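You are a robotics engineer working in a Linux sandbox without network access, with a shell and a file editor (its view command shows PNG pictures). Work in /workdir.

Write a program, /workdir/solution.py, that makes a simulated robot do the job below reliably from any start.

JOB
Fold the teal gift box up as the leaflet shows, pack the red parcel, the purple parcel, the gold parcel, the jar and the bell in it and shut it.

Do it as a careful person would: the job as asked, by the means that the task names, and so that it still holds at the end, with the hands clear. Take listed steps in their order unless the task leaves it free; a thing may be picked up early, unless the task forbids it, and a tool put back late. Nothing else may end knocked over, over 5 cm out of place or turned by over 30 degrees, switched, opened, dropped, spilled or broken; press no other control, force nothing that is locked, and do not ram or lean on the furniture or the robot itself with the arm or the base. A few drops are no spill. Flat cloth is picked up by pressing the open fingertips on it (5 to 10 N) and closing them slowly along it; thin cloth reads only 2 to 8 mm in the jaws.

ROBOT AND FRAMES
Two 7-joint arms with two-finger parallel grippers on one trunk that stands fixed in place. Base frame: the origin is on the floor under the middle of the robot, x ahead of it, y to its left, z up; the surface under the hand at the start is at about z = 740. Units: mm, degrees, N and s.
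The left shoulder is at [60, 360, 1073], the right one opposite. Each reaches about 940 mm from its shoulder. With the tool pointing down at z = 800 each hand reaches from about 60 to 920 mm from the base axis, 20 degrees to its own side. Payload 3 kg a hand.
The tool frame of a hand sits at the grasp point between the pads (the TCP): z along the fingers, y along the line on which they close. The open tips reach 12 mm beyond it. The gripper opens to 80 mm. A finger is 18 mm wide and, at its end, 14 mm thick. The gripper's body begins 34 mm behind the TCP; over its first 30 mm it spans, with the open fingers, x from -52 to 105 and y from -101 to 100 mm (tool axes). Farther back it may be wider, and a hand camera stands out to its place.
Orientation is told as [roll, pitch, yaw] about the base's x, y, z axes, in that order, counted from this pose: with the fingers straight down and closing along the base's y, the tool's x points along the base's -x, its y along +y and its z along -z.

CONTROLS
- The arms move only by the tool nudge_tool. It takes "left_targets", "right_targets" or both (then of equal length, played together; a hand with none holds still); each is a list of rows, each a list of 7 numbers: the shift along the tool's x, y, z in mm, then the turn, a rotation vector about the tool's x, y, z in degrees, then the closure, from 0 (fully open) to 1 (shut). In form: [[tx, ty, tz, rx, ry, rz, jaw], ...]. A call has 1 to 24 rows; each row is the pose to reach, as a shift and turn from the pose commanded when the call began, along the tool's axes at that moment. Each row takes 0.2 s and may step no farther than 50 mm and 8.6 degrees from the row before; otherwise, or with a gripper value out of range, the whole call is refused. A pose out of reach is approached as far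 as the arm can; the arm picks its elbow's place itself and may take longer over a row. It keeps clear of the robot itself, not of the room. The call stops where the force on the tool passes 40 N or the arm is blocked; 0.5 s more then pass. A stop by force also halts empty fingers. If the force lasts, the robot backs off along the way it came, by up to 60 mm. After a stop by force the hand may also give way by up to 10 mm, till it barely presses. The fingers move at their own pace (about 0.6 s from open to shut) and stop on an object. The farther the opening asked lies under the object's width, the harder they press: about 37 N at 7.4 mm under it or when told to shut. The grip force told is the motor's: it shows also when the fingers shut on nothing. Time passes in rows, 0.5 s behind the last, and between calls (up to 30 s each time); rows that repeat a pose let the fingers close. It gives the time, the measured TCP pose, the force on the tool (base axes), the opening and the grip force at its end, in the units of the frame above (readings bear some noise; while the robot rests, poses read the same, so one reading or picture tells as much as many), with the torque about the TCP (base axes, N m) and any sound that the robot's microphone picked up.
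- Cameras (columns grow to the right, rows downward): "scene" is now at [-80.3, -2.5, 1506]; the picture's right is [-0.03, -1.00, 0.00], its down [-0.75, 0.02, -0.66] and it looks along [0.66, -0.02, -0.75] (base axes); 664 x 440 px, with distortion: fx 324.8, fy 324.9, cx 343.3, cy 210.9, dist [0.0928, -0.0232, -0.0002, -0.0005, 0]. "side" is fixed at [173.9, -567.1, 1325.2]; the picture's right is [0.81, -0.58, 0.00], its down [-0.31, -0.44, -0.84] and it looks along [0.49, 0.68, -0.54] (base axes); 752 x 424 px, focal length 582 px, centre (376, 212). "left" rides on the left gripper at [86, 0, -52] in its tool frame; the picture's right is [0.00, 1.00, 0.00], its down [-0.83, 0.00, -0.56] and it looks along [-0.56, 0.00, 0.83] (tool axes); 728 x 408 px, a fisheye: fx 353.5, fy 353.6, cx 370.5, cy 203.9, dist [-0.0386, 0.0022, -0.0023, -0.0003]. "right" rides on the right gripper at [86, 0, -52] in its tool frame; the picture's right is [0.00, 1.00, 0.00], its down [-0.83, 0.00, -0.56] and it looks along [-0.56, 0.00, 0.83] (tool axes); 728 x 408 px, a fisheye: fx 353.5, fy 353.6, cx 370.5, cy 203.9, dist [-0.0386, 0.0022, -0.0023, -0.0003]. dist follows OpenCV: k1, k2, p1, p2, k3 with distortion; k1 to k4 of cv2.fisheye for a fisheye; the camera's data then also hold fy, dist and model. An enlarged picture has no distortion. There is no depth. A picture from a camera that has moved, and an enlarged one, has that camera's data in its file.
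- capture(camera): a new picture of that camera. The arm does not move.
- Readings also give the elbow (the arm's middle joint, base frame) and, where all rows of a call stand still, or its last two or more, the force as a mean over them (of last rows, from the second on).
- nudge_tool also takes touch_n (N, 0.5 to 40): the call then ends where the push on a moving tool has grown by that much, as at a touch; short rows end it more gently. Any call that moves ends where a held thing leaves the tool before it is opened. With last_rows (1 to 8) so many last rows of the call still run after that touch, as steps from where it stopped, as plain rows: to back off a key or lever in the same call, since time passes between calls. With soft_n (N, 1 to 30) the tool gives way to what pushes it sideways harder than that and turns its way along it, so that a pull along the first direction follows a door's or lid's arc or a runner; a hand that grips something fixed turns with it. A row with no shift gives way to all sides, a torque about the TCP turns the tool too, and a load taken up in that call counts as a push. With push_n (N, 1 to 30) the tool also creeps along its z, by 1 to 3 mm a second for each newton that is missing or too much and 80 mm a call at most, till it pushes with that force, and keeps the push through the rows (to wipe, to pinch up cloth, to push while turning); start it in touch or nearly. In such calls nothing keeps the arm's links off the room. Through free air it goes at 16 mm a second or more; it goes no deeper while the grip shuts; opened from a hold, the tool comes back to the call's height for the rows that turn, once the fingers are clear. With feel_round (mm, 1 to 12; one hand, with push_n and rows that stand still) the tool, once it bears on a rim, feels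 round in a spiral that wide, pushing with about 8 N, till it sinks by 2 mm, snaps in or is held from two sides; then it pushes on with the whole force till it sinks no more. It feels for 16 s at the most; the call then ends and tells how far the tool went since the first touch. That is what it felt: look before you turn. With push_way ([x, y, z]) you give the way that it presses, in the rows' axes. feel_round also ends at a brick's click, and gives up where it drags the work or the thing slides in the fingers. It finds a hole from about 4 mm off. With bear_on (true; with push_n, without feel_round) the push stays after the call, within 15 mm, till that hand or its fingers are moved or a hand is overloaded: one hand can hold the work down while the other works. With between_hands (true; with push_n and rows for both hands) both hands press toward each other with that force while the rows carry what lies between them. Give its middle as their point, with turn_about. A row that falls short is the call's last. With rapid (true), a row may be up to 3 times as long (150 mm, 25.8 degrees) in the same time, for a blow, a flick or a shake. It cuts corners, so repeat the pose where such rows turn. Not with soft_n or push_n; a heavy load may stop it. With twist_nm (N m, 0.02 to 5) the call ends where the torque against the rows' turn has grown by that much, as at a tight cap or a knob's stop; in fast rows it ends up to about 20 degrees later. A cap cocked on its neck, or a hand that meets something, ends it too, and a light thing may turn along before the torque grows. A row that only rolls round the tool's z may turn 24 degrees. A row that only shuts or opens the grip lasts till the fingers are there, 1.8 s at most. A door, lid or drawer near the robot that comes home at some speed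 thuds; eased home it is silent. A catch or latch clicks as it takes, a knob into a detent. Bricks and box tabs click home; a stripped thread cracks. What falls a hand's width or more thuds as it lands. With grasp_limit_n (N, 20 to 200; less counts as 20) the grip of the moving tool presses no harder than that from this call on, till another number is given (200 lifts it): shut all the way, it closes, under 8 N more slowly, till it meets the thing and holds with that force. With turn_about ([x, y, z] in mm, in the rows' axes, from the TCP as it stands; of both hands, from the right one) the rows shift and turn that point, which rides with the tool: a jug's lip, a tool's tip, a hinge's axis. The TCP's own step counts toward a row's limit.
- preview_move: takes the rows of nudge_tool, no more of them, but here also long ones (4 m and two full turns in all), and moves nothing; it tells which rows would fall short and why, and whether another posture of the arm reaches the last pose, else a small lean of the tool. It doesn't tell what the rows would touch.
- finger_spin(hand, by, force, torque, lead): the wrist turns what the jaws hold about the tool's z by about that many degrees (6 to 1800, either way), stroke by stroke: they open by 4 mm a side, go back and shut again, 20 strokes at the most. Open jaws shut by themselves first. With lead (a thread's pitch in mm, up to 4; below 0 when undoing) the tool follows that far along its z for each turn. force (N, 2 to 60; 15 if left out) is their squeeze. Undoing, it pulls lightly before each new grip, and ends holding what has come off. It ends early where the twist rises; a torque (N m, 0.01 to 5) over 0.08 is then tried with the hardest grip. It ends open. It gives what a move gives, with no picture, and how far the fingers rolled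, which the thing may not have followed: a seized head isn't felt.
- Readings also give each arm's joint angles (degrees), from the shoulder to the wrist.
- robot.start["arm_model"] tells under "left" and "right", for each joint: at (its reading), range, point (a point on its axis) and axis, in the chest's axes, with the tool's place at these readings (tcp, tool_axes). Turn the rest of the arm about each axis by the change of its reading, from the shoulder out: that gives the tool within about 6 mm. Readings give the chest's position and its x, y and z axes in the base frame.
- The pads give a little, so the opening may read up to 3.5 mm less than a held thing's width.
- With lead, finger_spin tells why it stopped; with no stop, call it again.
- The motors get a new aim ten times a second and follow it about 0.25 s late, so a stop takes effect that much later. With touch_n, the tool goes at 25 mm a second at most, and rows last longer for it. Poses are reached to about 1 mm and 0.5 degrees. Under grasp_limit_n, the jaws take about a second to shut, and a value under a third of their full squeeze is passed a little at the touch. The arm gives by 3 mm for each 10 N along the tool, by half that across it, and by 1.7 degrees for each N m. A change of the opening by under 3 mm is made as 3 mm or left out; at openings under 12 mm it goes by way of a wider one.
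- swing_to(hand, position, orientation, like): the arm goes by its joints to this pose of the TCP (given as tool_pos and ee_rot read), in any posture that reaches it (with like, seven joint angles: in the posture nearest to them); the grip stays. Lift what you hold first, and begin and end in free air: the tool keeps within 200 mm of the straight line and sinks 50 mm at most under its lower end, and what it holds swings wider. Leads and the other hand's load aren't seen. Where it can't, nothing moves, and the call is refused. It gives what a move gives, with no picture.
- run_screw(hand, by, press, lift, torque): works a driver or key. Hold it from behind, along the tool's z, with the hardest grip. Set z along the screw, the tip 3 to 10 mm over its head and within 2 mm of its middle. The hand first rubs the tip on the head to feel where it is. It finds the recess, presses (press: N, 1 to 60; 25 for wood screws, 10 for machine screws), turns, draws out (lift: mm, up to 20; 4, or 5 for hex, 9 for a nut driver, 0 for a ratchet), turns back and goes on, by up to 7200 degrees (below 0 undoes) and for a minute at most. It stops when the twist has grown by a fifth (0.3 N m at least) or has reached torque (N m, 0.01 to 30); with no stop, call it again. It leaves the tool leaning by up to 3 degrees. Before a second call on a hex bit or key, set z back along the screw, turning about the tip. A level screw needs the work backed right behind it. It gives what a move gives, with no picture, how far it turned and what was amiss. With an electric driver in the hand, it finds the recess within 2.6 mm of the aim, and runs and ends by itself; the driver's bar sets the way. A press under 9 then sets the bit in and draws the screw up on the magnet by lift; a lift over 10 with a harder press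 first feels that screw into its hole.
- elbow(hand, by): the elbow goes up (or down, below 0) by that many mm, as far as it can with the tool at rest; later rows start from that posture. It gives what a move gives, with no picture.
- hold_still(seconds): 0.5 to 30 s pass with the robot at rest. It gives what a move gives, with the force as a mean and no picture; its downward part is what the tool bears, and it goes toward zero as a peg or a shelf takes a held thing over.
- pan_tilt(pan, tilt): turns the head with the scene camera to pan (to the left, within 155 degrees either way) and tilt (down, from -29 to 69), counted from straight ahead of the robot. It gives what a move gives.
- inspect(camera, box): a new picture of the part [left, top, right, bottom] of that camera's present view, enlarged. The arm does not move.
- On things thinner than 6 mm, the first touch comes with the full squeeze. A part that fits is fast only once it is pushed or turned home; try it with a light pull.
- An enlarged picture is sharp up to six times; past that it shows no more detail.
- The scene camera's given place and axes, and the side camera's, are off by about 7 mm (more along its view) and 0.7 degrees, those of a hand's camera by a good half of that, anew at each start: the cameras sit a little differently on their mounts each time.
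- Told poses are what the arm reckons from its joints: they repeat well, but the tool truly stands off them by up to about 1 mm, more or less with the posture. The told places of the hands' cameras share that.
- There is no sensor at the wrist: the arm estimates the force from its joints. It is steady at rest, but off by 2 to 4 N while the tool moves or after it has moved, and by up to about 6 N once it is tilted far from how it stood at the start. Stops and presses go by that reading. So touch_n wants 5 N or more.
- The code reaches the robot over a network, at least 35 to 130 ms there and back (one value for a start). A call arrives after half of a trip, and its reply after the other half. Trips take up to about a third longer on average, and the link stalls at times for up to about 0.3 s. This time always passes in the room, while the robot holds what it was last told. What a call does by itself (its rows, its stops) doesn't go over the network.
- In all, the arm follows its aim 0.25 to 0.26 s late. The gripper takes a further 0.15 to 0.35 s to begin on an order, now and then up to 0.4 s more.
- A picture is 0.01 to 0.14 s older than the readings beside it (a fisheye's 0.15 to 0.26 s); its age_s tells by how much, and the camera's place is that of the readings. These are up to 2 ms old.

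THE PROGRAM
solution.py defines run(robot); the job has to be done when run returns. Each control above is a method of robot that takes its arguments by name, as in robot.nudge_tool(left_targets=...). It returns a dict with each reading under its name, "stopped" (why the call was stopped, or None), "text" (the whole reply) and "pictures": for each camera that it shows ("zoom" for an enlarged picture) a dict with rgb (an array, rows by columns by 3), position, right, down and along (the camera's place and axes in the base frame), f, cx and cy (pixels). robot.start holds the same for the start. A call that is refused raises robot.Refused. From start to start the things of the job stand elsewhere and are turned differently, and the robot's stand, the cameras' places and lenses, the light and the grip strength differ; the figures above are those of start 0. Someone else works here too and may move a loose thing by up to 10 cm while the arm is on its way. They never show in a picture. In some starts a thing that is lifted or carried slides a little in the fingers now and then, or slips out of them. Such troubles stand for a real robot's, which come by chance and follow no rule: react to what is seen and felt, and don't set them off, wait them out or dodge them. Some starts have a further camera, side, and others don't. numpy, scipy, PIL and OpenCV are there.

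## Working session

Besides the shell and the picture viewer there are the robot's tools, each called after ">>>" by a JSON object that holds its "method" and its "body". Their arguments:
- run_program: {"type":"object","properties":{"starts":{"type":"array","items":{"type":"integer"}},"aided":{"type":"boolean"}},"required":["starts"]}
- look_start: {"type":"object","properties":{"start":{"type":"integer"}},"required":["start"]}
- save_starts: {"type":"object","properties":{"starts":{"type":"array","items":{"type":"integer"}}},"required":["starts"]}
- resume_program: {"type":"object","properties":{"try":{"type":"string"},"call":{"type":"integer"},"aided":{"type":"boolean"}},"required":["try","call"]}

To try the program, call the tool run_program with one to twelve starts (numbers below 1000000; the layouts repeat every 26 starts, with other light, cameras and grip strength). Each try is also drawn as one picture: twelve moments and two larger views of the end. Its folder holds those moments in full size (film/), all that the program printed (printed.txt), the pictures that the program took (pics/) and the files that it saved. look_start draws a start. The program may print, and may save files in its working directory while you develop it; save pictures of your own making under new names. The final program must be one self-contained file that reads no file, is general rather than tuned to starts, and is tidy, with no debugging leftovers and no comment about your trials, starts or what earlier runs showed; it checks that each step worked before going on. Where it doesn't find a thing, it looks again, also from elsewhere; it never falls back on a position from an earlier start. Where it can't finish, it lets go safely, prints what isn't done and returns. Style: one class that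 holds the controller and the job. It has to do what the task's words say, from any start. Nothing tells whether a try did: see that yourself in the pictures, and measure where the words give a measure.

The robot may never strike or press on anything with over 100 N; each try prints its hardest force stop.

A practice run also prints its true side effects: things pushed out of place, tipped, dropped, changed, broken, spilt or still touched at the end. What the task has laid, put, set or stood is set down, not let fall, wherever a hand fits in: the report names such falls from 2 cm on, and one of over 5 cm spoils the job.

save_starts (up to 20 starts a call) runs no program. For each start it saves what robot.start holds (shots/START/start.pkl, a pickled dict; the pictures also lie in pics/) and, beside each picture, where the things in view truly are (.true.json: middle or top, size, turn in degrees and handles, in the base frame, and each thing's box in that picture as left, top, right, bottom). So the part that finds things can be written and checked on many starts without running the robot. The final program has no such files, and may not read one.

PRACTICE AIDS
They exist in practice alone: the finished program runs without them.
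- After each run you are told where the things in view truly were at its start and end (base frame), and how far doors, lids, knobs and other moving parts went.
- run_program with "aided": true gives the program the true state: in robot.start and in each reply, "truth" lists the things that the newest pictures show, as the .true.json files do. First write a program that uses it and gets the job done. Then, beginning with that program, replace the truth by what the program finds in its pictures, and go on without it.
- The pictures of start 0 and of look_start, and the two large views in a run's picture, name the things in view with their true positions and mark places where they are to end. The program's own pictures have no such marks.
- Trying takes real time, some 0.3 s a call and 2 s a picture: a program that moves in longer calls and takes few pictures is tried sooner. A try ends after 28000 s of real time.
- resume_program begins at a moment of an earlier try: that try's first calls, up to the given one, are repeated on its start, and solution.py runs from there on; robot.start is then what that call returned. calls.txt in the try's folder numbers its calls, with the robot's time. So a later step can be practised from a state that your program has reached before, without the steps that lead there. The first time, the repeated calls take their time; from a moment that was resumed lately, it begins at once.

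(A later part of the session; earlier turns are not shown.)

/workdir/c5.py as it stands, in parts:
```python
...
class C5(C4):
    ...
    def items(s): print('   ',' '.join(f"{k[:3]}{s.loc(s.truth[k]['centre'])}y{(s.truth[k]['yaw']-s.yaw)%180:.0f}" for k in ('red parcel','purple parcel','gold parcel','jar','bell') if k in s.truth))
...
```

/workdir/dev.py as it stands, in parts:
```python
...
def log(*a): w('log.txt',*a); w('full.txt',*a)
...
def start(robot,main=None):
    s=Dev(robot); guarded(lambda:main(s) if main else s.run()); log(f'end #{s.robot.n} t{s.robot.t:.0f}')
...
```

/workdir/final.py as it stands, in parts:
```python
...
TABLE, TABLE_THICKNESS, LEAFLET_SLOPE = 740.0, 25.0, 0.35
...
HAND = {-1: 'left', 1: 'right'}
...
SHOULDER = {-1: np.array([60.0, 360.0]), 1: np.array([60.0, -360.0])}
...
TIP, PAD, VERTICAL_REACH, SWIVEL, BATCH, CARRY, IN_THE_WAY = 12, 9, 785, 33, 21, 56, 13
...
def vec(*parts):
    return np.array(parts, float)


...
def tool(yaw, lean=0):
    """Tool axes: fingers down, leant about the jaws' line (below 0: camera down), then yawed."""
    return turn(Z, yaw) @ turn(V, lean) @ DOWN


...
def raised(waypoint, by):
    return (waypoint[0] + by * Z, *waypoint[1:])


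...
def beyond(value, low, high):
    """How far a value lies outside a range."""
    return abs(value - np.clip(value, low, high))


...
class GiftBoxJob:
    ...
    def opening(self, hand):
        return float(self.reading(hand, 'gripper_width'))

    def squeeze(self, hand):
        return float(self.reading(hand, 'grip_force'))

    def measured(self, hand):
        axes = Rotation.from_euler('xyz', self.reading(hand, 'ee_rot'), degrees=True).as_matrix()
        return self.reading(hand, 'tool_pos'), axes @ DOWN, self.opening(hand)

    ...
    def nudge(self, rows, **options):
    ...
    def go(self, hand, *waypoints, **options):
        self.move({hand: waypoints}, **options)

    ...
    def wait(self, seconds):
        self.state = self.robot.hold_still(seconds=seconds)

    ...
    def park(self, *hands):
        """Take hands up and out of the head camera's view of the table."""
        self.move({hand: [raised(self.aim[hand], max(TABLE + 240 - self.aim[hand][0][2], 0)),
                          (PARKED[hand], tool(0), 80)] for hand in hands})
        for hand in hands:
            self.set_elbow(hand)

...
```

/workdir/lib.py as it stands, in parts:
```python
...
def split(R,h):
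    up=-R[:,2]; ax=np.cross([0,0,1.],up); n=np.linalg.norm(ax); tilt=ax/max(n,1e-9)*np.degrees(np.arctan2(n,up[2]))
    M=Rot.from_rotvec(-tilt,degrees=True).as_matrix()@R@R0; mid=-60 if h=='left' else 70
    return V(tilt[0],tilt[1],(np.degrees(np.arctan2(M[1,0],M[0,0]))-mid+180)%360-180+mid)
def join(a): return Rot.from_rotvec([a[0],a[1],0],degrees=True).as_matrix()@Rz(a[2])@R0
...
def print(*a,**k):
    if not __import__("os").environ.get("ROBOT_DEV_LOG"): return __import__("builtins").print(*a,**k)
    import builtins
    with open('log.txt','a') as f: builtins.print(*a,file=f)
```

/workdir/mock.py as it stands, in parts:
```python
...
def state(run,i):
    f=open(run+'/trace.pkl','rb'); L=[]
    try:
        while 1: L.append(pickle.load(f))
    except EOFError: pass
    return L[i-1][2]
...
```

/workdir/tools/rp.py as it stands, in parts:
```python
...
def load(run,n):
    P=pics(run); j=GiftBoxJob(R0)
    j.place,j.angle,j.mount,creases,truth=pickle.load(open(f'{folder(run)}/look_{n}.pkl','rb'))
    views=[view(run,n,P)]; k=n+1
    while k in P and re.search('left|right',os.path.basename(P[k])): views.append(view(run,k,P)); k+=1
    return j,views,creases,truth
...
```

```bash
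cd /workdir && ls runs/079_start21 | head -20; cat runs/079_start21/printed.txt | head; cat /tmp/grip.py; python /tmp/grip.py 2>/dev/null | tail -45 | cut -c1-200
```

```text
calls.txt
film
film.png
full.txt
log.txt
pics
printed.txt
solution.py
trace.pkl
import sys,pickle,glob
import numpy as np
for d in sorted(glob.glob('/workdir/runs/0[6-9][0-9]_start*')):
    try: f=open(d+'/trace.pkl','rb')
    except: continue
    out=[]; full=[]; prev=None
    while True:
        try: n,tag,name,k,r=pickle.load(f)
        except Exception: break
        if name!='nudge_tool': continue
        for h in('left','right'):
            t=k.get(h+'_targets')
            if not t: continue
            c=80*(1-t[-1][6]); w=r[h+'_gripper_width']; g=r[h+'_grip_force']
            if c<0.1 and g>20: full.append(g)
            if tag.startswith('pick') and 44<c<48 and prev and prev[0]>50: out.append(f'[{prev[1]-prev[0]:+.1f} {w:.1f}/{g:.0f} {r["time_s"]-prev[2]:.1f}s]')
            elif tag.startswith('pick') and 44<c<48 and out: out[-1]=out[-1][:-1]+f' {w:.1f}/{g:.0f}]'
            prev=(c,w,r['time_s'])
    if out: print(d[-12:].split('/')[-1],f'full {np.median(full) if full else 0:.0f}',' '.join(out[:5]))
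075_start0 full 37 [-0.3 48.2/10 1.5s 48.2/10] [+0.0 48.2/10 1.6s 48.2/10] [+0.0 48.2/11 1.4s 48.2/11]
075_start4 full 30 [+0.0 48.1/11 1.6s 48.1/11] [+0.0 48.1/11 1.8s 48.1/11] [+0.0 48.1/11 1.4s 44.6/0] [+0.0 48.1/10 1.3s 48.1/11] [+0.0 48.1/11 1.4s 48.1/11]
075_start9 full 36 [-0.1 47.9/11 2.3s 47.9/12] [-0.1 47.9/14 1.3s 47.9/15]
076_start10 full 21 [-0.1 48.1/10 1.5s 48.1/10] [-0.1 48.1/9 1.5s 48.1/8] [-0.1 48.1/10 1.6s 48.1/9] [+0.0 46.9/0 1.3s]
076_start2 full 29 [-0.2 48.3/9 1.4s 48.3/9] [-0.1 48.1/10 1.6s 48.1/11] [-0.1 48.1/10 1.6s 48.1/10] [+0.1 46.9/0 1.4s]
076_start29 full 25 [-0.3 48.3/7 1.4s 48.3/7] [-0.1 48.3/7 1.6s 48.3/7] [-0.1 48.3/9 1.8s 48.3/9] [+0.0 46.9/0 1.4s]
076_start33 full 20 [-0.1 48.3/9 2.0s 48.3/8] [-0.1 48.3/9 1.4s 48.3/9] [+0.1 50.6/17 2.1s 48.3/8] [-0.1 47.4/5 1.6s 47.4/6] [+0.0 46.9/0 1.3s]
076_start34 full 32 [+0.0 48.4/8 1.6s 48.4/8] [+0.0 48.4/8 1.6s 48.4/8] [+0.0 48.4/8 1.4s 48.4/8] [-0.1 47.0/0 1.4s]
076_start38 full 41 [-0.5 48.1/12 1.5s 48.1/12] [+0.0 48.1/12 1.6s 48.1/11] [+0.0 47.9/15 1.7s 47.4/9] [+0.0 47.4/6 1.5s 47.4/6] [-0.2 47.3/6 1.4s 47.3/6]
076_start5 full 29 [+0.2 48.2/7 1.6s 48.2/7] [+0.2 48.2/7 1.6s 48.2/7] [+0.2 48.2/7 1.6s 48.2/7] [+0.0 47.2/0 1.4s]
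076_start9 full 36 [-0.4 47.9/12 1.9s 47.9/12] [-0.1 47.9/15 1.8s 47.9/15] [-0.1 47.3/9 2.2s 47.3/10] [+0.1 46.9/0 1.4s]
077_start1 full 43 [+0.2 47.5/10 2.0s 47.5/10] [+0.2 47.9/16 1.4s 47.9/16] [-0.2 47.5/8 1.6s 47.5/8] [-0.6 45.7/0 1.4s] [-0.6 45.7/0 1.6s]
077_start13 full 42 [+0.1 48.1/12 1.8s 48.1/12]
077_start17 full 34 [-0.4 48.3/10 1.7s 48.3/10] [+0.1 48.1/13 1.5s 48.1/12] [+0.1 48.3/10 1.6s 48.3/10] [+0.0 47.0/0 1.3s]
077_start19 full 27 [-0.1 48.1/10 1.8s 48.1/11] [-0.4 48.1/10 1.5s 48.1/10] [-0.1 48.1/12 1.8s 48.1/11] [-0.1 48.1/11 2.0s 48.1/11] [-0.1 47.1/0 1.4s]
077_start21 full 39 [-0.4 41.4/19 1.3s 46.3/0] [+0.0 46.0/0 1.6s] [+0.0 46.0/0 1.6s] [+0.0 46.0/0 1.6s] [+0.0 46.0/0 1.6s]
077_start28 full 38 [-0.5 48.2/10 1.6s 48.2/10] [+0.0 48.2/9 1.4s 48.2/9] [+0.0 48.2/9 1.6s 48.2/9] [+0.0 47.0/0 1.4s]
077_start36 full 29 [-0.1 48.1/12 1.6s 48.1/12] [-0.1 48.1/12 1.4s 48.1/13] [-0.1 48.1/12 1.6s 48.1/12] [-0.1 47.0/0 1.3s]
077_start64 full 35 [-0.2 48.0/13 1.3s 48.0/14] [+0.2 48.0/12 1.4s 48.0/11] [+0.2 47.6/9 2.1s 47.2/8] [+0.2 47.2/6 1.4s 47.2/6] [+0.2 47.2/0 1.4s]
077_start72 full 22 [+0.1 48.4/9 2.2s 48.4/9] [-0.3 48.2/10 1.7s 48.2/10] [-0.3 48.4/8 1.4s 48.4/9] [+0.1 48.2/9 1.6s 48.2/9] [+0.1 48.6/10 2.4s 47.1/5]
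```

```bash
cd /workdir && python - <<'E'
import pickle
f=open('runs/086_start21/trace.pkl','rb')
while True:
    try: n,tag,name,k,r=pickle.load(f)
    except EOFError: break
    if n in (26,27,28,29,30,31,32,33): 
        print(n,name,[round(80*(1-x[6]),1) for x in k.get('right_targets',[])], r.get('time_s'), r.get('right_gripper_width'), r.get('right_grip_force'), r.get('stopped'))
        if r.get('stopped'): print(r['text'][:900]); print([ (t['name'],t.get('size')) for t in r.get('truth',[]) if 'parcel' in t['name']])
E
```

```text
26 nudge_tool [47.6] 32.2 48.6 5.1 None
27 nudge_tool [47.6, 47.6, 47.6, 47.6] 33.5 48.6 5.2 None
28 nudge_tool [60.0, 60.0] 35.0 59.6 0.1 None
29 nudge_tool [47.6] 36.5 47.9 13.7 None
30 nudge_tool [47.6, 47.6, 47.6, 47.6] 37.3 43.1 20.7 stopped in row 3 (right hand): the held thing left the tool; the commanded pose is now the measured one
time_s: 37.3
left_tool_pos: [480.0, 539.9, 1050.3]
left_ee_rot: [0.0, 0.0, 0.0]
left_wrist_force: [-0.6, -1.2, -0.3]
left_moment: [0.03, 0.05, 0.12]
left_gripper_width: 80.0
left_grip_force: 0.0
left_joint angles: [-22.1, -14.1, -1.0, 137.5, -0.3, 56.7, -23.0]
left_elbow: [62.0, 362.1, 1400.0]
right_tool_pos: [645.8, -214.8, 774.5]
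right_ee_rot: [0.1, -0.1, -11.6]
right_wrist_force: [-1.0, -0.8, -1.1]
right_moment: [0.23, -0.16, -0.04]
right_gripper_width: 43.1
right_grip_force: 20.7
right_joint angles: [-1.6, 38.3, 14.9, 113.4, -18.4, 30.5, 37.8]
right_elbow: [319.1, -346.0, 1271.9]
right joints allow a turn about the tool's z of: [130.0, -270.0]
chest position: [0.1, 0.2, 1073.0]
chest axes: [[1.0, 0.0, 0.0], [0.0, 1.0, 0.0], [0.0, 0.0, 1.0]]
head pan, tilt: [2.0, 45.8]
stopped in row 3 (right hand): the held thing left the tool; the commanded pose is now the measured one
[('red parcel', [101.0, 50.0, 34.0]), ('purple parcel', [101.0, 50.0, 34.0]), ('gold parcel', [101.0, 50.0, 34.0])]
31 nudge_tool [60.0, 60.0] 38.3 60.2 0.1 None
32 nudge_tool [47.6] 39.5 47.3 0.8 None
33 nudge_tool [47.6, 47.6, 47.6, 47.6] 40.9 47.3 0.1 None
```

```bash
cd /workdir && cat > solution.py <<'E'
import sys; sys.path.insert(0,'/workdir')
from dev import *
def main(s):
    s.park(*HAND); s.robot.capture(camera='scene'); rng=np.random.default_rng(1); r=s.robot.r
    def series(name,wide,order,count,h=17):
        def P(o,h=h,d=0):
            c=t0['centre']; R=tool(10)
            return vec(c[0],c[1],TABLE+h+TIP)+d*R[:,1],R,o
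        t0=s.robot.truth[name]
        s.go(1,P(70,150)); s.robot.capture(camera='right'); t0=s.robot.truth[name]; s.go(1,P(70,52),P(70,52)); s.robot.capture(camera='right'); t0=s.robot.truth[name]; s.go(1,P(70,52),P(70))
        lines=[]
        for i in range(count):
            d=rng.uniform(-1.5,1.5); p=P(0,h,d)[:2]
            s.go(1,(*p,wide),(*p,wide)); t=s.state['time_s']
            s.nudge({1:[(*p,order)]}); out=[s.state]; dt=s.state['time_s']-t
            for _ in range(2): s.wait(0.5); out.append(s.state)
            lines.append(f'{dt:.1f}s '+' '.join(f"{o['right_gripper_width']}/{o['right_grip_force']:.0f}" for o in out))
        log(name,wide,order,' | '.join(lines))
        s.go(1,P(70),P(70),P(70,150))
    for order in (39.8,39.2,38.6): series('jar',48,order,25)
def run(robot): start(robot,main)
E
```

```text
(no output)
```

>>> {"method": "run_program", "body": {"starts": [21], "aided": true}}

```text
start 21: the program ran to its end; ended at 393 s after 322 calls; force stops 0; side effects: none; picture: runs/087_start21/film.png
truly, at the start (base frame, mm): teal gift box middle [656.0, 169.0, 741.0], turned -29.0 degrees; red parcel middle [548.0, -86.0, 757.0], turned 163.0 degrees; teal gift box inside top [657.0, 171.0, 743.0], turned -29.0 degrees; purple parcel middle [646.0, -215.0, 757.0], turned -10.0 degrees; gold parcel middle [792.0, -71.0, 757.0], turned -147.0 degrees; jar middle [526.0, -219.0, 756.0], turned -113.0 degrees; bell middle [684.0, -89.0, 757.0], turned 24.0 degrees; teal gift box left side middle [530.0, 238.0, 741.0], turned to 0.0 degrees (shut 90.0, open 0.0); teal gift box left back ear middle [576.0, 323.0, 741.0], turned to 0.0 degrees (shut 90.0, open 0.0); teal gift box left front ear middle [482.0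, 151.0, 741.0], turned to -0.0 degrees (shut 90.0, open 0.0); teal gift box back wall middle [703.0, 254.0, 741.0], turned to -0.0 degrees (shut 90.0, open 0.0); teal gift box front wall middle [610.0, 84.0, 741.0], turned to -0.0 degrees (shut 90.0, open 0.0); teal gift box left lid wing middle [630.0, 401.0, 741.0], turned to 0.0 degrees (shut 90.0, open 0.0); teal gift box wall top middle [597.0, 62.0, 741.0], turned to -0.0 degrees (shut 90.0, open 0.0); teal gift box inner wall middle [585.0, 39.0, 741.0], turned to 0.0 degrees (shut 90.0, open 0.0); teal gift box lid middle [747.0, 334.0, 741.0], turned to 0.0 degrees (shut 90.0, open 0.0)
truly, at the end (base frame, mm): teal gift box middle [656.0, 169.0, 741.0], turned -29.0 degrees; red parcel middle [548.0, -86.0, 757.0], turned 163.0 degrees; teal gift box inside top [657.0, 171.0, 743.0], turned -29.0 degrees; purple parcel middle [646.0, -215.0, 757.0], turned -10.0 degrees; gold parcel middle [792.0, -71.0, 757.0], turned -147.0 degrees; jar middle [528.0, -218.0, 757.0], turned -125.0 degrees; bell middle [684.0, -89.0, 757.0], turned 24.0 degrees; yellow seat middle [553.0, -345.0, 751.0], turned 3.0 degrees; red saddle middle [648.0, -345.0, 760.0], turned -5.0 degrees; red wheel with axle middle [568.0, -470.0, 768.0], turned -69.0 degrees; red wheel with axle middle [648.0, -470.0, 768.0], turned -69.0 degrees; rattle middle [523.0, 665.0, 780.0], turned -90.0 degrees; teal gift box inner wall middle [585.0, 39.0, 741.0], turned to 0.0 degrees (shut 90.0, open 0.0); teal gift box wall top middle [597.0, 62.0, 741.0], turned to -0.0 degrees (shut 90.0, open 0.0); wooden elephant middle [764.0, -452.0, 791.0], turned -86.0 degrees; teal gift box right front ear middle [735.0, 13.0, 741.0], turned to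 -0.0 degrees (shut 90.0, open 0.0)
truly, parts that move: teal gift box left side turns from 90 (shut) to 0 (open) degrees: 0 at the start, 0 to 0 on the way, 0 at the end; teal gift box left back ear turns from 90 (shut) to 0 (open) degrees: 0 at the start, 0 to 0 on the way, 0 at the end; teal gift box left front ear turns from 90 (shut) to 0 (open) degrees: -0 at the start, -0 to -0 on the way, -0 at the end; teal gift box back wall turns from 90 (shut) to 0 (open) degrees: -0 at the start, -0 to -0 on the way, -0 at the end; teal gift box front wall turns from 90 (shut) to 0 (open) degrees: -0 at the start, -0 to -0 on the way, -0 at the end; teal gift box left lid wing turns from 90 (shut) to 0 (open) degrees: 0 at the start, 0 to 0 on the way, 0 at the end; teal gift box wall top turns from 90 (shut) to 0 (open) degrees: -0 at the start, -0 to -0 on the way, -0 at the end; teal gift box inner wall turns from 90 (shut) to 0 (open) degrees: 0 at the start, 0 to 0 on the way, 0 at the end
```

```bash
cd /workdir; cat runs/087_start21/log.txt
```

```text
  #11 - STOP stopped in row 1 (right hand): the held thing left the tool; the commanded pose is now the measured one
jar 48 39.8 1.9s 40.4/5 40.6/4 40.6/4 | 1.0s 40.6/4 40.6/4 40.6/4 | 1.2s 40.6/4 40.6/4 40.6/4 | 1.1s 40.6/4 40.6/3 40.6/4 | 1.0s 40.6/4 40.6/4 40.6/4 | 1.4s 40.6/4 40.6/4 40.6/3 | 1.2s 40.6/4 40.6/4 40.6/4 | 1.2s 40.6/4 40.6/4 40.6/4 | 1.4s 40.6/4 40.6/4 40.6/4 | 1.2s 40.6/4 40.6/4 40.6/4 | 1.1s 40.6/4 40.6/4 40.6/4 | 1.2s 40.6/4 40.6/4 40.6/4 | 0.9s 40.6/4 40.6/4 40.6/4 | 1.0s 40.6/4 40.6/4 40.6/4 | 1.2s 40.6/3 40.6/4 40.6/4 | 1.1s 40.6/4 40.6/4 40.6/4 | 0.9s 40.6/4 40.6/4 40.6/4 | 1.1s 40.6/4 40.6/4 40.6/4 | 1.3s 40.6/4 40.6/4 40.6/4 | 1.2s 40.6/3 40.6/4 40.6/4 | 1.2s 40.6/4 40.6/4 40.6/4 | 1.2s 40.6/4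 40.6/4 40.6/3 | 0.9s 40.6/4 40.6/4 40.6/4 | 1.2s 40.6/4 40.6/4 40.6/4 | 1.2s 40.6/4 40.6/4 40.6/4
  #189 - STOP stopped in row 1 (right hand): the held thing left the tool; the commanded pose is now the measured one
  #193 - STOP stopped in row 1 (right hand): the held thing left the tool; the commanded pose is now the measured one
  #201 - STOP stopped in row 1 (right hand): the held thing left the tool; the commanded pose is now the measured one
jar 48 39.2 1.0s 40.2/11 40.3/8 40.3/8 | 1.9s 40.2/8 40.2/8 40.2/8 | 1.3s 40.1/10 40.1/10 40.1/11 | 1.0s 40.1/15 40.2/8 40.2/9 | 2.2s 40.2/8 40.2/8 40.2/8 | 1.9s 40.2/8 40.2/8 40.2/8 | 1.7s 40.2/8 40.2/8 40.2/8 | 1.8s 40.2/8 40.2/8 40.2/8 | 1.7s 40.2/8 40.2/8 40.2/8 | 1.8s 40.2/8 40.2/8 40.2/9 | 1.9s 40.1/8 40.1/8 40.1/8 | 1.9s 40.1/8 40.1/8 40.1/8 | 1.9s 40.1/8 40.1/8 40.1/8 | 2.0s 40.1/8 40.1/8 40.1/8 | 1.8s 40.1/8 40.1/8 40.1/8 | 1.9s 40.1/8 40.1/8 40.1/8 | 1.9s 40.3/5 40.3/5 40.3/5 | 1.8s 40.2/5 40.2/4 40.2/5 | 3.6s 39.2/38 39.2/37 39.2/38 | 2.0s 40.0/4 40.1/5 40.1/4 | 1.0s 39.6/15 39.7/37 39.1/38 | 2.1s 39.8/4 40.0/4 40.1/5 | 1.1s 40.0/4 40.0/4 40.0/4 | 1.2s 39.8/3 39.8/4 39.8/3 | 1.1s 39.7/3 39.7/3 39.7/4
  #247 - STOP stopped in row 1 (right hand): the held thing left the tool; the commanded pose is now the measured one
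  #255 - STOP stopped in row 1 (right hand): the held thing left the tool; the commanded pose is now the measured one
  #259 - STOP stopped in row 1 (right hand): the held thing left the tool; the commanded pose is now the measured one
  #263 - STOP stopped in row 1 (right hand): the held thing left the tool; the commanded pose is now the measured one
jar 48 38.6 1.8s 39.6/5 39.6/5 39.6/5 | 1.9s 39.6/4 39.6/5 39.6/4 | 1.9s 39.5/4 39.5/5 39.5/5 | 1.0s 39.4/15 39.6/4 39.6/5 | 1.8s 39.5/4 39.5/5 39.5/5 | 1.9s 39.6/5 39.6/5 39.6/5 | 3.1s 38.8/38 38.8/37 38.8/37 | 1.8s 39.2/4 38.9/38 38.8/38 | 2.8s 38.8/39 38.8/38 38.8/38 | 2.1s 38.8/38 38.8/38 38.8/39 | 2.5s 38.8/38 38.8/38 38.8/38 | 0.9s 39.2/15 38.8/38 38.8/39 | 2.2s 39.0/3 39.4/5 39.4/4 | 1.1s 39.4/4 39.4/4 39.4/4 | 1.0s 39.4/4 39.4/3 39.4/4 | 1.2s 39.4/3 39.4/4 39.4/4 | 1.2s 39.4/4 39.4/4 39.4/3 | 1.2s 39.4/4 39.4/4 39.4/3 | 1.2s 39.4/4 39.5/4 39.5/4 | 1.0s 39.4/4 39.4/4 39.4/4 | 1.0s 39.4/4 39.4/4 39.4/4 | 1.2s 39.4/4 39.4/4 39.4/4 | 1.2s 39.4/4 39.4/4 39.4/4 | 1.2s 39.4/4 39.4/4 39.4/4 | 1.0s 39.4/3 39.4/4 39.4/4
end #322 t393
```

```bash
cd /workdir && cat > solution.py <<'E'
import sys; sys.path.insert(0,'/workdir')
from dev import *
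def main(s):
    s.park(*HAND); s.robot.capture(camera='scene'); rng=np.random.default_rng(1); r=s.robot.r
    rd=lambda:f"{s.state['right_gripper_width']}/{s.state['right_grip_force']:.1f}"
    def over(name):
        t=[s.robot.truth[name]]
        def P(o,h=19,d=0,a=0):
            c=t[0]['centre']; R=tool((t[0]['yaw']+90)%180-90+a)
            return vec(c[0],c[1],TABLE+h+TIP)+d*R[:,1],R,o
        s.go(1,P(70,150)); s.robot.capture(camera='right'); t[0]=s.robot.truth[name]; s.go(1,P(70,52),P(70,52)); s.robot.capture(camera='right'); t[0]=s.robot.truth[name]; s.go(1,P(70,52),P(70))
        return P
    def close(p,order):
        s.go(1,(*p,56),(*p,56)); t=s.state['time_s']; s.nudge({1:[(*p,order)]}); return f"{s.state['time_s']-t:.1f}s {rd()}"
    P=over('red parcel'); out=[]
    for order in np.arange(50.2,48.2,-0.25):
        out.append(f'{order:.2f}> '+close(P(0)[:2],order))
        if s.squeeze(1)>2: break
    log('adapt',' | '.join(out)); out=[]
    for i in range(50):
        p=P(0,19,rng.uniform(-1.5,1.5),rng.uniform(-1.5,1.5))[:2]
        o=close(p,order)
        if i%5==0:
            s.nudge({1:[raised((*p,order),k) for k in (6,25,56,56)]}); s.robot.capture(camera='right'); o+=f" up{s.robot.truth['red parcel']['centre'][2]-757:.0f} {rd()}"
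            s.nudge({1:[raised((*p,order),k) for k in (25,6,2,0)]})
        out.append(o)
        if i>2 and all(x.split('/')[-1]<'0.4' for x in out[-3:]): break
    log('shallow',' | '.join(out)); s.go(1,P(70),P(70),P(70,150))
    P=over('purple parcel'); out=[]
    for order in (48.2,47.8,47.4,47.4,47.0,47.0):
        o=close(P(0)[:2],50.8); s.go(1,P(50.8,40)); s.go(1,P(56,40),P(56,40)); s.go(1,P(order,40),P(order,38)); o+=' '+rd()
        s.nudge({1:[P(order,h) for h in (36,34,33,32,31,30,28,25,22,19)]},touch_n=20); o+=f" > {rd()} z{s.measured(1)[0][2]-752:.0f} F{s.state['right_wrist_force'][2]} {s.state['stopped'] and 'STOP'}"
        s.wait(1.5); o+=' '+rd(); p=s.aim[1]
        s.nudge({1:[raised(p,k) for k in (6,25,56,56)]}); s.robot.capture(camera='right'); o+=f" up{s.robot.truth['purple parcel']['centre'][2]-757:.0f} {rd()}"
        s.nudge({1:[raised(p,k) for k in (25,6,2,0)]}); out.append(f'{order}: '+o)
    log('wedge',' | '.join(out)); s.go(1,P(70),P(70),P(70,150))
def run(robot): start(robot,main)
E
```

```text
(no output)
```

>>> {"method": "run_program", "body": {"starts": [21,38], "aided": true}}

```text
start 21: the program ran to its end; ended at 258 s after 216 calls; force stops 0; side effects: wish parcel purple broken; picture: runs/088_start21/film.png
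truly, at the start (base frame, mm): teal gift box middle [656.0, 169.0, 741.0], turned -29.0 degrees; red parcel middle [548.0, -86.0, 757.0], turned 163.0 degrees; teal gift box inside top [657.0, 171.0, 743.0], turned -29.0 degrees; purple parcel middle [646.0, -215.0, 757.0], turned -10.0 degrees; gold parcel middle [792.0, -71.0, 757.0], turned -147.0 degrees; jar middle [526.0, -219.0, 756.0], turned -113.0 degrees; bell middle [684.0, -89.0, 757.0], turned 24.0 degrees; teal gift box left side middle [530.0, 238.0, 741.0], turned to 0.0 degrees (shut 90.0, open 0.0); teal gift box left back ear middle [576.0, 323.0, 741.0], turned to 0.0 degrees (shut 90.0, open 0.0); teal gift box left front ear middle [482.0, 151.0, 741.0], turned to -0.0 degrees (shut 90.0, open 0.0); teal gift box back wall middle [703.0, 254.0, 741.0], turned to -0.0 degrees (shut 90.0, open 0.0); teal gift box front wall middle [610.0, 84.0, 741.0], turned to -0.0 degrees (shut 90.0, open 0.0); teal gift box left lid wing middle [630.0, 401.0, 741.0], turned to 0.0 degrees (shut 90.0, open 0.0); teal gift box wall top middle [597.0, 62.0, 741.0], turned to -0.0 degrees (shut 90.0, open 0.0); teal gift box inner wall middle [585.0, 39.0, 741.0], turned to 0.0 degrees (shut 90.0, open 0.0); teal gift box lid middle [747.0, 334.0, 741.0], turned to 0.0 degrees (shut 90.0, open 0.0)
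truly, at the end (base frame, mm): teal gift box middle [656.0, 169.0, 741.0], turned -29.0 degrees; red parcel middle [549.0, -86.0, 757.0], turned 163.0 degrees; teal gift box inside top [657.0, 171.0, 743.0], turned -29.0 degrees; purple parcel middle [651.0, -207.0, 755.0], turned -10.0 degrees; gold parcel middle [792.0, -71.0, 757.0], turned -147.0 degrees; jar middle [526.0, -219.0, 756.0], turned -113.0 degrees; bell middle [684.0, -89.0, 757.0], turned 24.0 degrees; red saddle middle [648.0, -345.0, 760.0], turned -5.0 degrees; yellow seat middle [553.0, -345.0, 751.0], turned 3.0 degrees; red wheel with axle middle [648.0, -470.0, 768.0], turned -69.0 degrees; red wheel with axle middle [568.0, -470.0, 768.0], turned -69.0 degrees; wooden elephant middle [764.0, -452.0, 791.0], turned -86.0 degrees; teal gift box right front ear middle [735.0, 13.0, 741.0], turned to -0.0 degrees (shut 90.0, open 0.0); rattle middle [523.0, 665.0, 780.0], turned -90.0 degrees; teal gift box inner wall middle [585.0, 39.0, 741.0], turned to 0.0 degrees (shut 90.0, open 0.0); teal gift box wall top middle [597.0, 62.0, 741.0], turned to -0.0 degrees (shut 90.0, open 0.0)
truly, parts that move: teal gift box left side turns from 90 (shut) to 0 (open) degrees: 0 at the start, 0 to 0 on the way, 0 at the end; teal gift box left back ear turns from 90 (shut) to 0 (open) degrees: 0 at the start, 0 to 0 on the way, 0 at the end; teal gift box left front ear turns from 90 (shut) to 0 (open) degrees: -0 at the start, -0 to -0 on the way, -0 at the end; teal gift box back wall turns from 90 (shut) to 0 (open) degrees: -0 at the start, -0 to -0 on the way, -0 at the end; teal gift box front wall turns from 90 (shut) to 0 (open) degrees: -0 at the start, -0 to -0 on the way, -0 at the end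; teal gift box left lid wing turns from 90 (shut) to 0 (open) degrees: 0 at the start, 0 to 0 on the way, 0 at the end; teal gift box wall top turns from 90 (shut) to 0 (open) degrees: -0 at the start, -0 to -0 on the way, -0 at the end; teal gift box inner wall turns from 90 (shut) to 0 (open) degrees: 0 at the start, 0 to 0 on the way, 0 at the end

start 38: the program ran to its end; ended at 158 s after 117 calls; force stops 1, the hardest at 40 N; side effects: wish parcel red broken; wish parcel purple broken; picture: runs/088_start38/film.png
truly, at the start (base frame, mm): teal gift box middle [601.0, 323.0, 741.0], turned 14.0 degrees; red parcel middle [496.0, 24.0, 757.0], turned -20.0 degrees; teal gift box inside top [601.0, 324.0, 743.0], turned 14.0 degrees; purple parcel middle [595.0, -87.0, 757.0], turned -45.0 degrees; gold parcel middle [774.0, 47.0, 757.0], turned -115.0 degrees; jar middle [817.0, -78.0, 756.0], turned 142.0 degrees; bell middle [698.0, -48.0, 757.0], turned -92.0 degrees; red saddle middle [598.0, -245.0, 760.0], turned -5.0 degrees; yellow seat middle [503.0, -245.0, 751.0], turned 3.0 degrees; teal gift box left side middle [462.0, 288.0, 741.0], turned to 0.0 degrees (shut 90.0, open 0.0); red wheel with axle middle [598.0, -370.0, 768.0], turned -69.0 degrees; teal gift box left front ear middle [486.0, 192.0, 741.0], turned to -0.0 degrees (shut 90.0, open 0.0); teal gift box left back ear middle [439.0, 381.0, 741.0], turned to 0.0 degrees (shut 90.0, open 0.0); wooden elephant middle [714.0, -351.0, 791.0], turned -86.0 degrees; red wheel with axle middle [518.0, -370.0, 768.0], turned -69.0 degrees; teal gift box front wall middle [625.0, 229.0, 741.0], turned to -0.0 degrees (shut 90.0, open 0.0)
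truly, at the end (base frame, mm): teal gift box middle [601.0, 323.0, 741.0], turned 14.0 degrees; red parcel middle [496.0, 24.0, 757.0], turned -20.0 degrees; teal gift box inside top [601.0, 324.0, 743.0], turned 14.0 degrees; purple parcel middle [591.0, -92.0, 755.0], turned -45.0 degrees; gold parcel middle [774.0, 47.0, 757.0], turned -115.0 degrees; jar middle [817.0, -78.0, 756.0], turned 142.0 degrees; bell middle [698.0, -48.0, 757.0], turned -92.0 degrees; red saddle middle [598.0, -245.0, 760.0], turned -5.0 degrees; yellow seat middle [503.0, -245.0, 751.0], turned 3.0 degrees; red wheel with axle middle [598.0, -370.0, 768.0], turned -69.0 degrees; red wheel with axle middle [518.0, -370.0, 768.0], turned -69.0 degrees; wooden elephant middle [714.0, -351.0, 791.0], turned -86.0 degrees; teal gift box inner wall middle [637.0, 179.0, 741.0], turned to 0.0 degrees (shut 90.0, open 0.0); teal gift box lid flap middle [535.0, 590.0, 741.0], turned to 0.0 degrees (shut 90.0, open 0.0); teal gift box lid middle [556.0, 505.0, 741.0], turned to 0.0 degrees (shut 90.0, open 0.0); teal gift box left lid wing middle [425.0, 476.0, 741.0], turned to 0.0 degrees (shut 90.0, open 0.0)
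truly, parts that move: teal gift box left side turns from 90 (shut) to 0 (open) degrees: 0 at the start, 0 to 0 on the way, 0 at the end; teal gift box left front ear turns from 90 (shut) to 0 (open) degrees: -0 at the start, -0 to -0 on the way, -0 at the end; teal gift box left back ear turns from 90 (shut) to 0 (open) degrees: 0 at the start, 0 to 0 on the way, 0 at the end; teal gift box front wall turns from 90 (shut) to 0 (open) degrees: -0 at the start, -0 to -0 on the way, -0 at the end; teal gift box lid flap turns from 90 (shut) to 0 (open) degrees: 0 at the start, 0 to 0 on the way, 0 at the end; teal gift box lid turns from 90 (shut) to 0 (open) degrees: 0 at the start, 0 to 0 on the way, 0 at the end; teal gift box left lid wing turns from 90 (shut) to 0 (open) degrees: 0 at the start, 0 to 0 on the way, 0 at the end; teal gift box back wall turns from 90 (shut) to 0 (open) degrees: -0 at the start, -0 to -0 on the way, -0 at the end
```

```bash
cd /workdir; cat runs/088_start*/log.txt
```

```text
adapt 50.20> 1.1s 50.0/0.4 | 49.95> 1.0s 50.0/0.1 | 49.70> 1.0s 50.2/0.0 | 49.45> 1.2s 49.6/1.6 | 49.20> 1.3s 48.5/6.5
shallow 1.0s 48.6/6.3 up56 48.5/6.6 | 1.3s 48.5/5.8 | 1.4s 48.6/6.4 | 1.3s 48.6/5.3 | 1.4s 48.6/6.2 | 1.3s 48.6/5.9 up55 48.6/5.9 | 1.2s 48.6/6.0 | 0.9s 48.5/6.2 | 1.2s 48.5/6.2 | 1.4s 48.5/5.8 | 1.3s 48.5/6.1 up56 48.5/5.7 | 1.4s 48.6/6.0 | 1.3s 48.5/6.1 | 1.4s 48.5/6.4 | 0.9s 48.6/6.3 | 1.4s 48.6/5.8 up56 48.6/6.0 | 1.1s 48.5/6.2 | 1.4s 48.5/6.0 | 1.1s 48.5/6.7 | 1.0s 48.8/6.5 | 1.2s 49.3/2.0 up55 49.4/2.6 | 0.9s 48.8/6.3 | 1.2s 49.3/2.3 | 2.0s 49.3/2.6 | 1.0s 48.5/6.8 | 1.0s 48.5/6.3 up55 48.5/6.6 | 1.4s 48.5/6.1 | 1.2s 48.5/6.7 | 1.4s 48.6/6.4 | 1.0s 48.5/6.6 | 1.0s 48.6/6.7 up55 48.6/6.9 | 1.0s 48.5/5.4 | 1.1s 48.5/5.8 | 1.4s 48.5/6.1 | 1.0s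 48.5/6.6 | 1.2s 48.5/6.2 up55 48.5/6.1 | 1.2s 48.5/6.6 | 1.3s 48.5/6.7 | 1.2s 48.5/5.9 | 1.3s 48.5/6.3 | 1.0s 48.6/6.2 up56 48.6/6.1 | 1.0s 48.5/6.2 | 1.2s 48.5/6.0 | 1.0s 48.5/6.1 | 1.0s 48.5/6.2 | 1.3s 48.5/6.1 up55 48.5/6.4 | 1.0s 48.5/6.4 | 0.9s 48.5/6.4 | 1.4s 48.6/6.0 | 1.4s 48.6/6.0
  #161 - STOP stopped in row 10 (right hand): the force on the tool changed by as much as was asked; the commanded pose now lies on the row's line, as far
  #171 - STOP stopped in row 10 (right hand): the force on the tool changed by as much as was asked; the commanded pose now lies on the row's line, as far
  #181 - STOP stopped in row 10 (right hand): the force on the tool changed by as much as was asked; the commanded pose now lies on the row's line, as far
  #191 - STOP stopped in row 10 (right hand): the force on the tool changed by as much as was asked; the commanded pose now lies on the row's line, as far
  #201 - STOP stopped in row 10 (right hand): the force on the tool changed by as much as was asked; the commanded pose now lies on the row's line, as far
  #211 - STOP stopped in row 10 (right hand): the force on the tool changed by as much as was asked; the commanded pose now lies on the row's line, as far
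wedge 48.2: 1.0s 50.6/0.1 48.6/0.0 > 48.6/0.1 z32 F2.2 STOP 48.6/0.2 up-1 48.6/0.1 | 47.8: 1.0s 50.6/0.2 47.6/0.1 > 47.6/0.0 z31 F4.3 STOP 47.6/0.1 up-2 47.6/0.0 | 47.4: 1.2s 50.8/0.0 47.8/0.0 > 47.8/0.3 z29 F3.6 STOP 47.8/0.2 up-2 47.8/0.0 | 47.4: 1.2s 50.8/0.0 47.8/0.0 > 47.8/0.0 z30 F2.9 STOP 47.8/0.0 up-2 47.8/0.1 | 47.0: 1.2s 50.8/0.0 46.9/0.0 > 46.9/0.0 z29 F3.8 STOP 46.9/0.0 up-2 46.9/0.1 | 47.0: 1.0s 51.0/0.1 47.0/0.1 > 47.0/0.1 z29 F4.6 STOP 47.0/0.2 up-2 47.0/0.0
end #216 t258
adapt 50.20> 1.3s 50.0/0.1 | 49.95> 1.0s 50.0/0.1 | 49.70> 1.7s 50.0/0.1 | 49.45> 1.2s 49.4/1.6 | 49.20> 1.0s 48.5/6.3
shallow 1.1s 48.5/5.7 up55 48.5/6.1 | 1.0s 48.5/6.9 | 1.2s 48.5/6.4 | 1.5s 48.5/6.0 | 1.4s 48.5/6.5 | 1.4s 48.5/6.5 up55 48.5/6.6 | 1.3s 48.5/6.2 | 1.5s 48.4/6.7 | 2.0s 49.2/0.1 | 1.2s 49.2/0.0 | 1.2s 49.2/0.4 up0 49.2/0.0
  #62 - STOP stopped in row 10 (right hand): the force on the tool changed by as much as was asked; the commanded pose now lies on the row's line, as far
  #72 - STOP stopped in row 10 (right hand): the force on the tool changed by as much as was asked; the commanded pose now lies on the row's line, as far
  #82 - STOP stopped in row 10 (right hand): the force on the tool changed by as much as was asked; the commanded pose now lies on the row's line, as far
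  #92 - STOP stopped in row 10 (right hand): the force on the tool changed by as much as was asked; the commanded pose now lies on the row's line, as far
  #102 - STOP stopped in row 10 (right hand): the force on the tool changed by as much as was asked; the commanded pose now lies on the row's line, as far
  #108 - STOP stopped in row 1 (right hand): the force on the tool passed its limit at 40 N (the readings are from after the stop); the commanded pose is 
  #112 - STOP stopped in row 10 (right hand): the force on the tool changed by as much as was asked; the commanded pose now lies on the row's line, as far
wedge 48.2: 1.1s 51.1/0.1 48.2/0.1 > 48.2/0.2 z33 F3.5 STOP 48.2/0.1 up-1 48.2/0.1 | 47.8: 1.0s 50.4/0.1 47.4/0.1 > 47.4/0.0 z30 F4.7 STOP 47.3/0.1 up-2 47.4/0.2 | 47.4: 1.0s 50.6/1.4 47.3/0.1 > 47.3/0.0 z29 F3.8 STOP 47.2/0.1 up-2 47.3/0.0 | 47.4: 1.0s 51.3/0.4 47.1/0.1 > 47.2/0.4 z30 F5.0 STOP 47.1/0.0 up-2 47.1/0.0 | 47.0: 1.0s 51.1/0.1 47.0/0.0 > 47.1/0.3 z30 F4.1 STOP 46.9/0.0 up-2 47.0/0.0 | 47.0: 1.2s 50.9/0.0 46.9/0.0 > 46.9/0.0 z30 F3.5 STOP 47.0/0.7 up-2 46.9/0.0
end #117 t158
```

```bash
cd /workdir && cat > /tmp/dur.py <<'E'
import sys,pickle,glob,collections
import numpy as np
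for d in sorted(glob.glob('/workdir/runs/07[89]_start*')+glob.glob('/workdir/runs/08*_start*')):
    try: f=open(d+'/trace.pkl','rb')
    except: continue
    H=collections.OrderedDict(); t=0; prev=80
    while True:
        try: n,tag,name,k,r=pickle.load(f)
        except Exception: break
        if name=='nudge_tool' and k.get('right_targets'):
            T=np.array(k['right_targets']); o=np.round(80*(1-T[:,6]),1)
            if o[-1]<prev-1 and o[-1]<50:
                key=(prev,tuple(o[[0,-1]]),len(o),r['right_grip_force']>1.2)
                H.setdefault(key,[]).append((round(r['time_s']-t,1),r['right_gripper_width'],r['right_grip_force']))
            prev=o[-1]
        t=r.get('time_s',t)
    for key,v in H.items():
        if len(v)>=15:
            v=np.array(v); m=np.median(v[:,0]); print(d[-11:],f'{key[0]}>{key[1][0]}..{key[1][1]} x{key[2]} {"held" if key[3] else "empty"} n{len(v)} med {m} min {v[:,0].min()}',' '.join(f'{a}s:{b}/{c:.0f}' for a,b,c in v if a>m+0.45)[:150])
E
python /tmp/dur.py
```

```text
078_start21 47.0>37.0..37.0 x3 held n30 med 1.5 min 1.3 
078_start21 47.0>40.2..40.2 x3 empty n20 med 5.9 min 1.3 
078_start21 40.2>37.0..37.0 x3 held n20 med 1.55 min 1.4 
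078_start21 47.0>38.5..38.5 x3 held n20 med 1.7 min 1.4 
078_start21 56.0>47.5..47.5 x3 empty n28 med 1.5 min 1.3 2.1s:47.2/0 2.0s:47.2/0
078_start21 50.2>47.0..47.0 x3 empty n20 med 1.2 min 1.1 
078_start21 56.0>49.2..49.2 x3 empty n20 med 1.45 min 1.3 
078_start21 49.2>46.0..46.0 x3 empty n20 med 1.2 min 1.1 1.7s:46.2/0
079_start21 56.0>52.6..46.5 x4 held n120 med 1.6 min 1.3 2.2s:47.8/9 2.1s:47.8/8 2.1s:47.8/8 2.2s:47.6/9 2.1s:47.8/9 2.1s:47.8/9 2.2s:47.8/8 2.2s:47.8/8 2.2s:47.8/8
079_start38 56.0>53.1..47.0 x4 held n120 med 1.6 min 1.4 
079_start38 56.0>52.6..46.5 x4 held n120 med 1.7 min 1.4 2.2s:48.2/10 2.2s:48.2/10 2.2s:48.2/10 2.3s:48.2/9 2.2s:48.2/9 2.2s:48.2/9 2.2s:48.2/9 2.2s:48.2/9 2.2s:48.2/9 2.3s:48.2/9 6.6s:48.0/12 6.7s:48.0/12 2
079_start72 56.0>53.1..47.0 x4 held n120 med 1.6 min 1.3 2.1s:48.4/6 2.1s:48.4/6 2.1s:48.6/6 2.1s:48.4/7
079_start72 56.0>52.6..46.5 x4 held n120 med 2.1 min 1.6 2.6s:48.4/7 2.6s:48.4/7
080_start21 48.8>45.8..45.8 x3 held n20 med 1.7 min 1.2 2.3s:47.3/12
080_start21 51.9>48.8..48.8 x3 empty n18 med 1.2 min 1.1 
081_start21 56.0>48.6..48.6 x3 held n25 med 1.6 min 1.1 
081_start21 56.0>48.0..48.0 x3 empty n25 med 1.5 min 1.2 
081_start21 72.0>48.3..48.3 x3 empty n24 med 1.6 min 1.4 
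081_start47 56.0>48.6..48.6 x3 empty n25 med 1.6 min 1.4 
081_start47 56.0>48.0..48.0 x3 held n25 med 1.6 min 1.2 
081_start47 72.0>48.3..48.3 x3 held n25 med 1.6 min 1.4 
082_start73 51.5>48.4..48.4 x2 held n20 med 1.45 min 0.9 
082_start73 50.5>47.4..47.4 x2 held n20 med 1.5 min 0.9 
083_start21 54.6>49.6..49.6 x2 empty n30 med 1.3 min 1.1 5.8s:49.8/1
083_start21 53.0>46.5..46.5 x2 held n30 med 1.6 min 1.1 2.1s:47.8/9 2.1s:47.9/8 2.3s:47.8/9 2.1s:47.8/9
085_start38 80.0>48.2..48.2 x1 held n25 med 1.4 min 1.3 
085_start38 80.0>46.0..46.0 x1 held n39 med 1.4 min 1.3 2.1s:46.4/2
087_start21 48.0>39.8..39.8 x1 held n25 med 1.2 min 0.9 1.9s:40.4/5
087_start21 48.0>39.2..39.2 x1 held n25 med 1.8 min 1.0 3.6s:39.2/38
087_start21 48.0>38.6..38.6 x1 held n25 med 1.2 min 0.9 1.8s:39.6/5 1.9s:39.6/4 1.9s:39.5/4 1.8s:39.5/4 1.9s:39.6/5 3.1s:38.8/38 1.8s:39.2/4 2.8s:38.8/39 2.1s:38.8/38 2.5s:38.8/38 2.2s:39.0/3
088_start21 56.0>49.2..49.2 x1 held n51 med 1.2 min 0.9 2.0s:49.3/3
```

```bash
cd /workdir && cat > solution.py <<'E'
import sys; sys.path.insert(0,'/workdir')
from dev import *
VAR=[(56,(46,46,46)),(68,(46,)),(56,(53.1,50.1,46.6,46.6)),(56,(45.4,45.4,45.4)),(56,(46.7,46.7,46.7)),(51.5,(46.2,46.2))]
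def main(s):
    s.park(*HAND); s.robot.capture(camera='scene'); rng=np.random.default_rng(1)
    box=s.robot.truth['teal gift box']['centre']; k0=int(box[0]+box[1])
    for k,name in enumerate(['red parcel','purple parcel','gold parcel']):
        t=[s.robot.truth[name]]; c=vec(*t[0]['centre'][:2])
        h=min(HAND,key=lambda h:beyond(np.linalg.norm(c-SHOULDER[h]),400,700)+(h<0))
        if beyond(np.linalg.norm(c-SHOULDER[h]),330,800): log(name,'far'); continue
        way=c-SHOULDER[h]; handy=np.degrees(np.arctan2(way[1],way[0]))
        def P(o,z=19,d=0,a=0):
            c=t[0]['centre']; R=tool(handy+(t[0]['yaw']-handy+90)%180-90+a)
            return vec(c[0],c[1],TABLE+z+TIP)+d*R[:,1],R,o
        s.go(h,P(66,150),P(66,52),P(66,52)); s.robot.capture(camera=HAND[h]); t[0]=s.robot.truth[name]; s.go(h,P(66,52),P(66))
        v=(k0+2*k)%6; wide,orders=VAR[v]; out=[]
        for i in range(25):
            p=P(0,19,rng.uniform(-1,1),rng.uniform(-1.5,1.5))[:2]
            s.nudge({h:[(*s.aim[h][:2],max(wide,56))]*2+[raised((*p,max(wide,56)),4),(*p,max(wide,56)),(*p,wide)]}); t0=s.state['time_s']
            s.nudge({h:[(*p,o) for o in orders]}); out.append((round(s.state['time_s']-t0,1),s.opening(h),s.squeeze(h)))
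            if out[-1][1]<46.9 or out[-1][2]<1.5: break
            if out[-1][0]>1.9: s.wait(1)
        log(f'V{v+1}',name[:3],' '.join(f'{"" if a<1.9 else f"[{a}]"}{b}/{c:.0f}' for a,b,c in out))
        s.go(h,P(66),P(66),P(66,150)); s.park(h)
def run(robot): start(robot,main)
E
```

```text
(no output)
```

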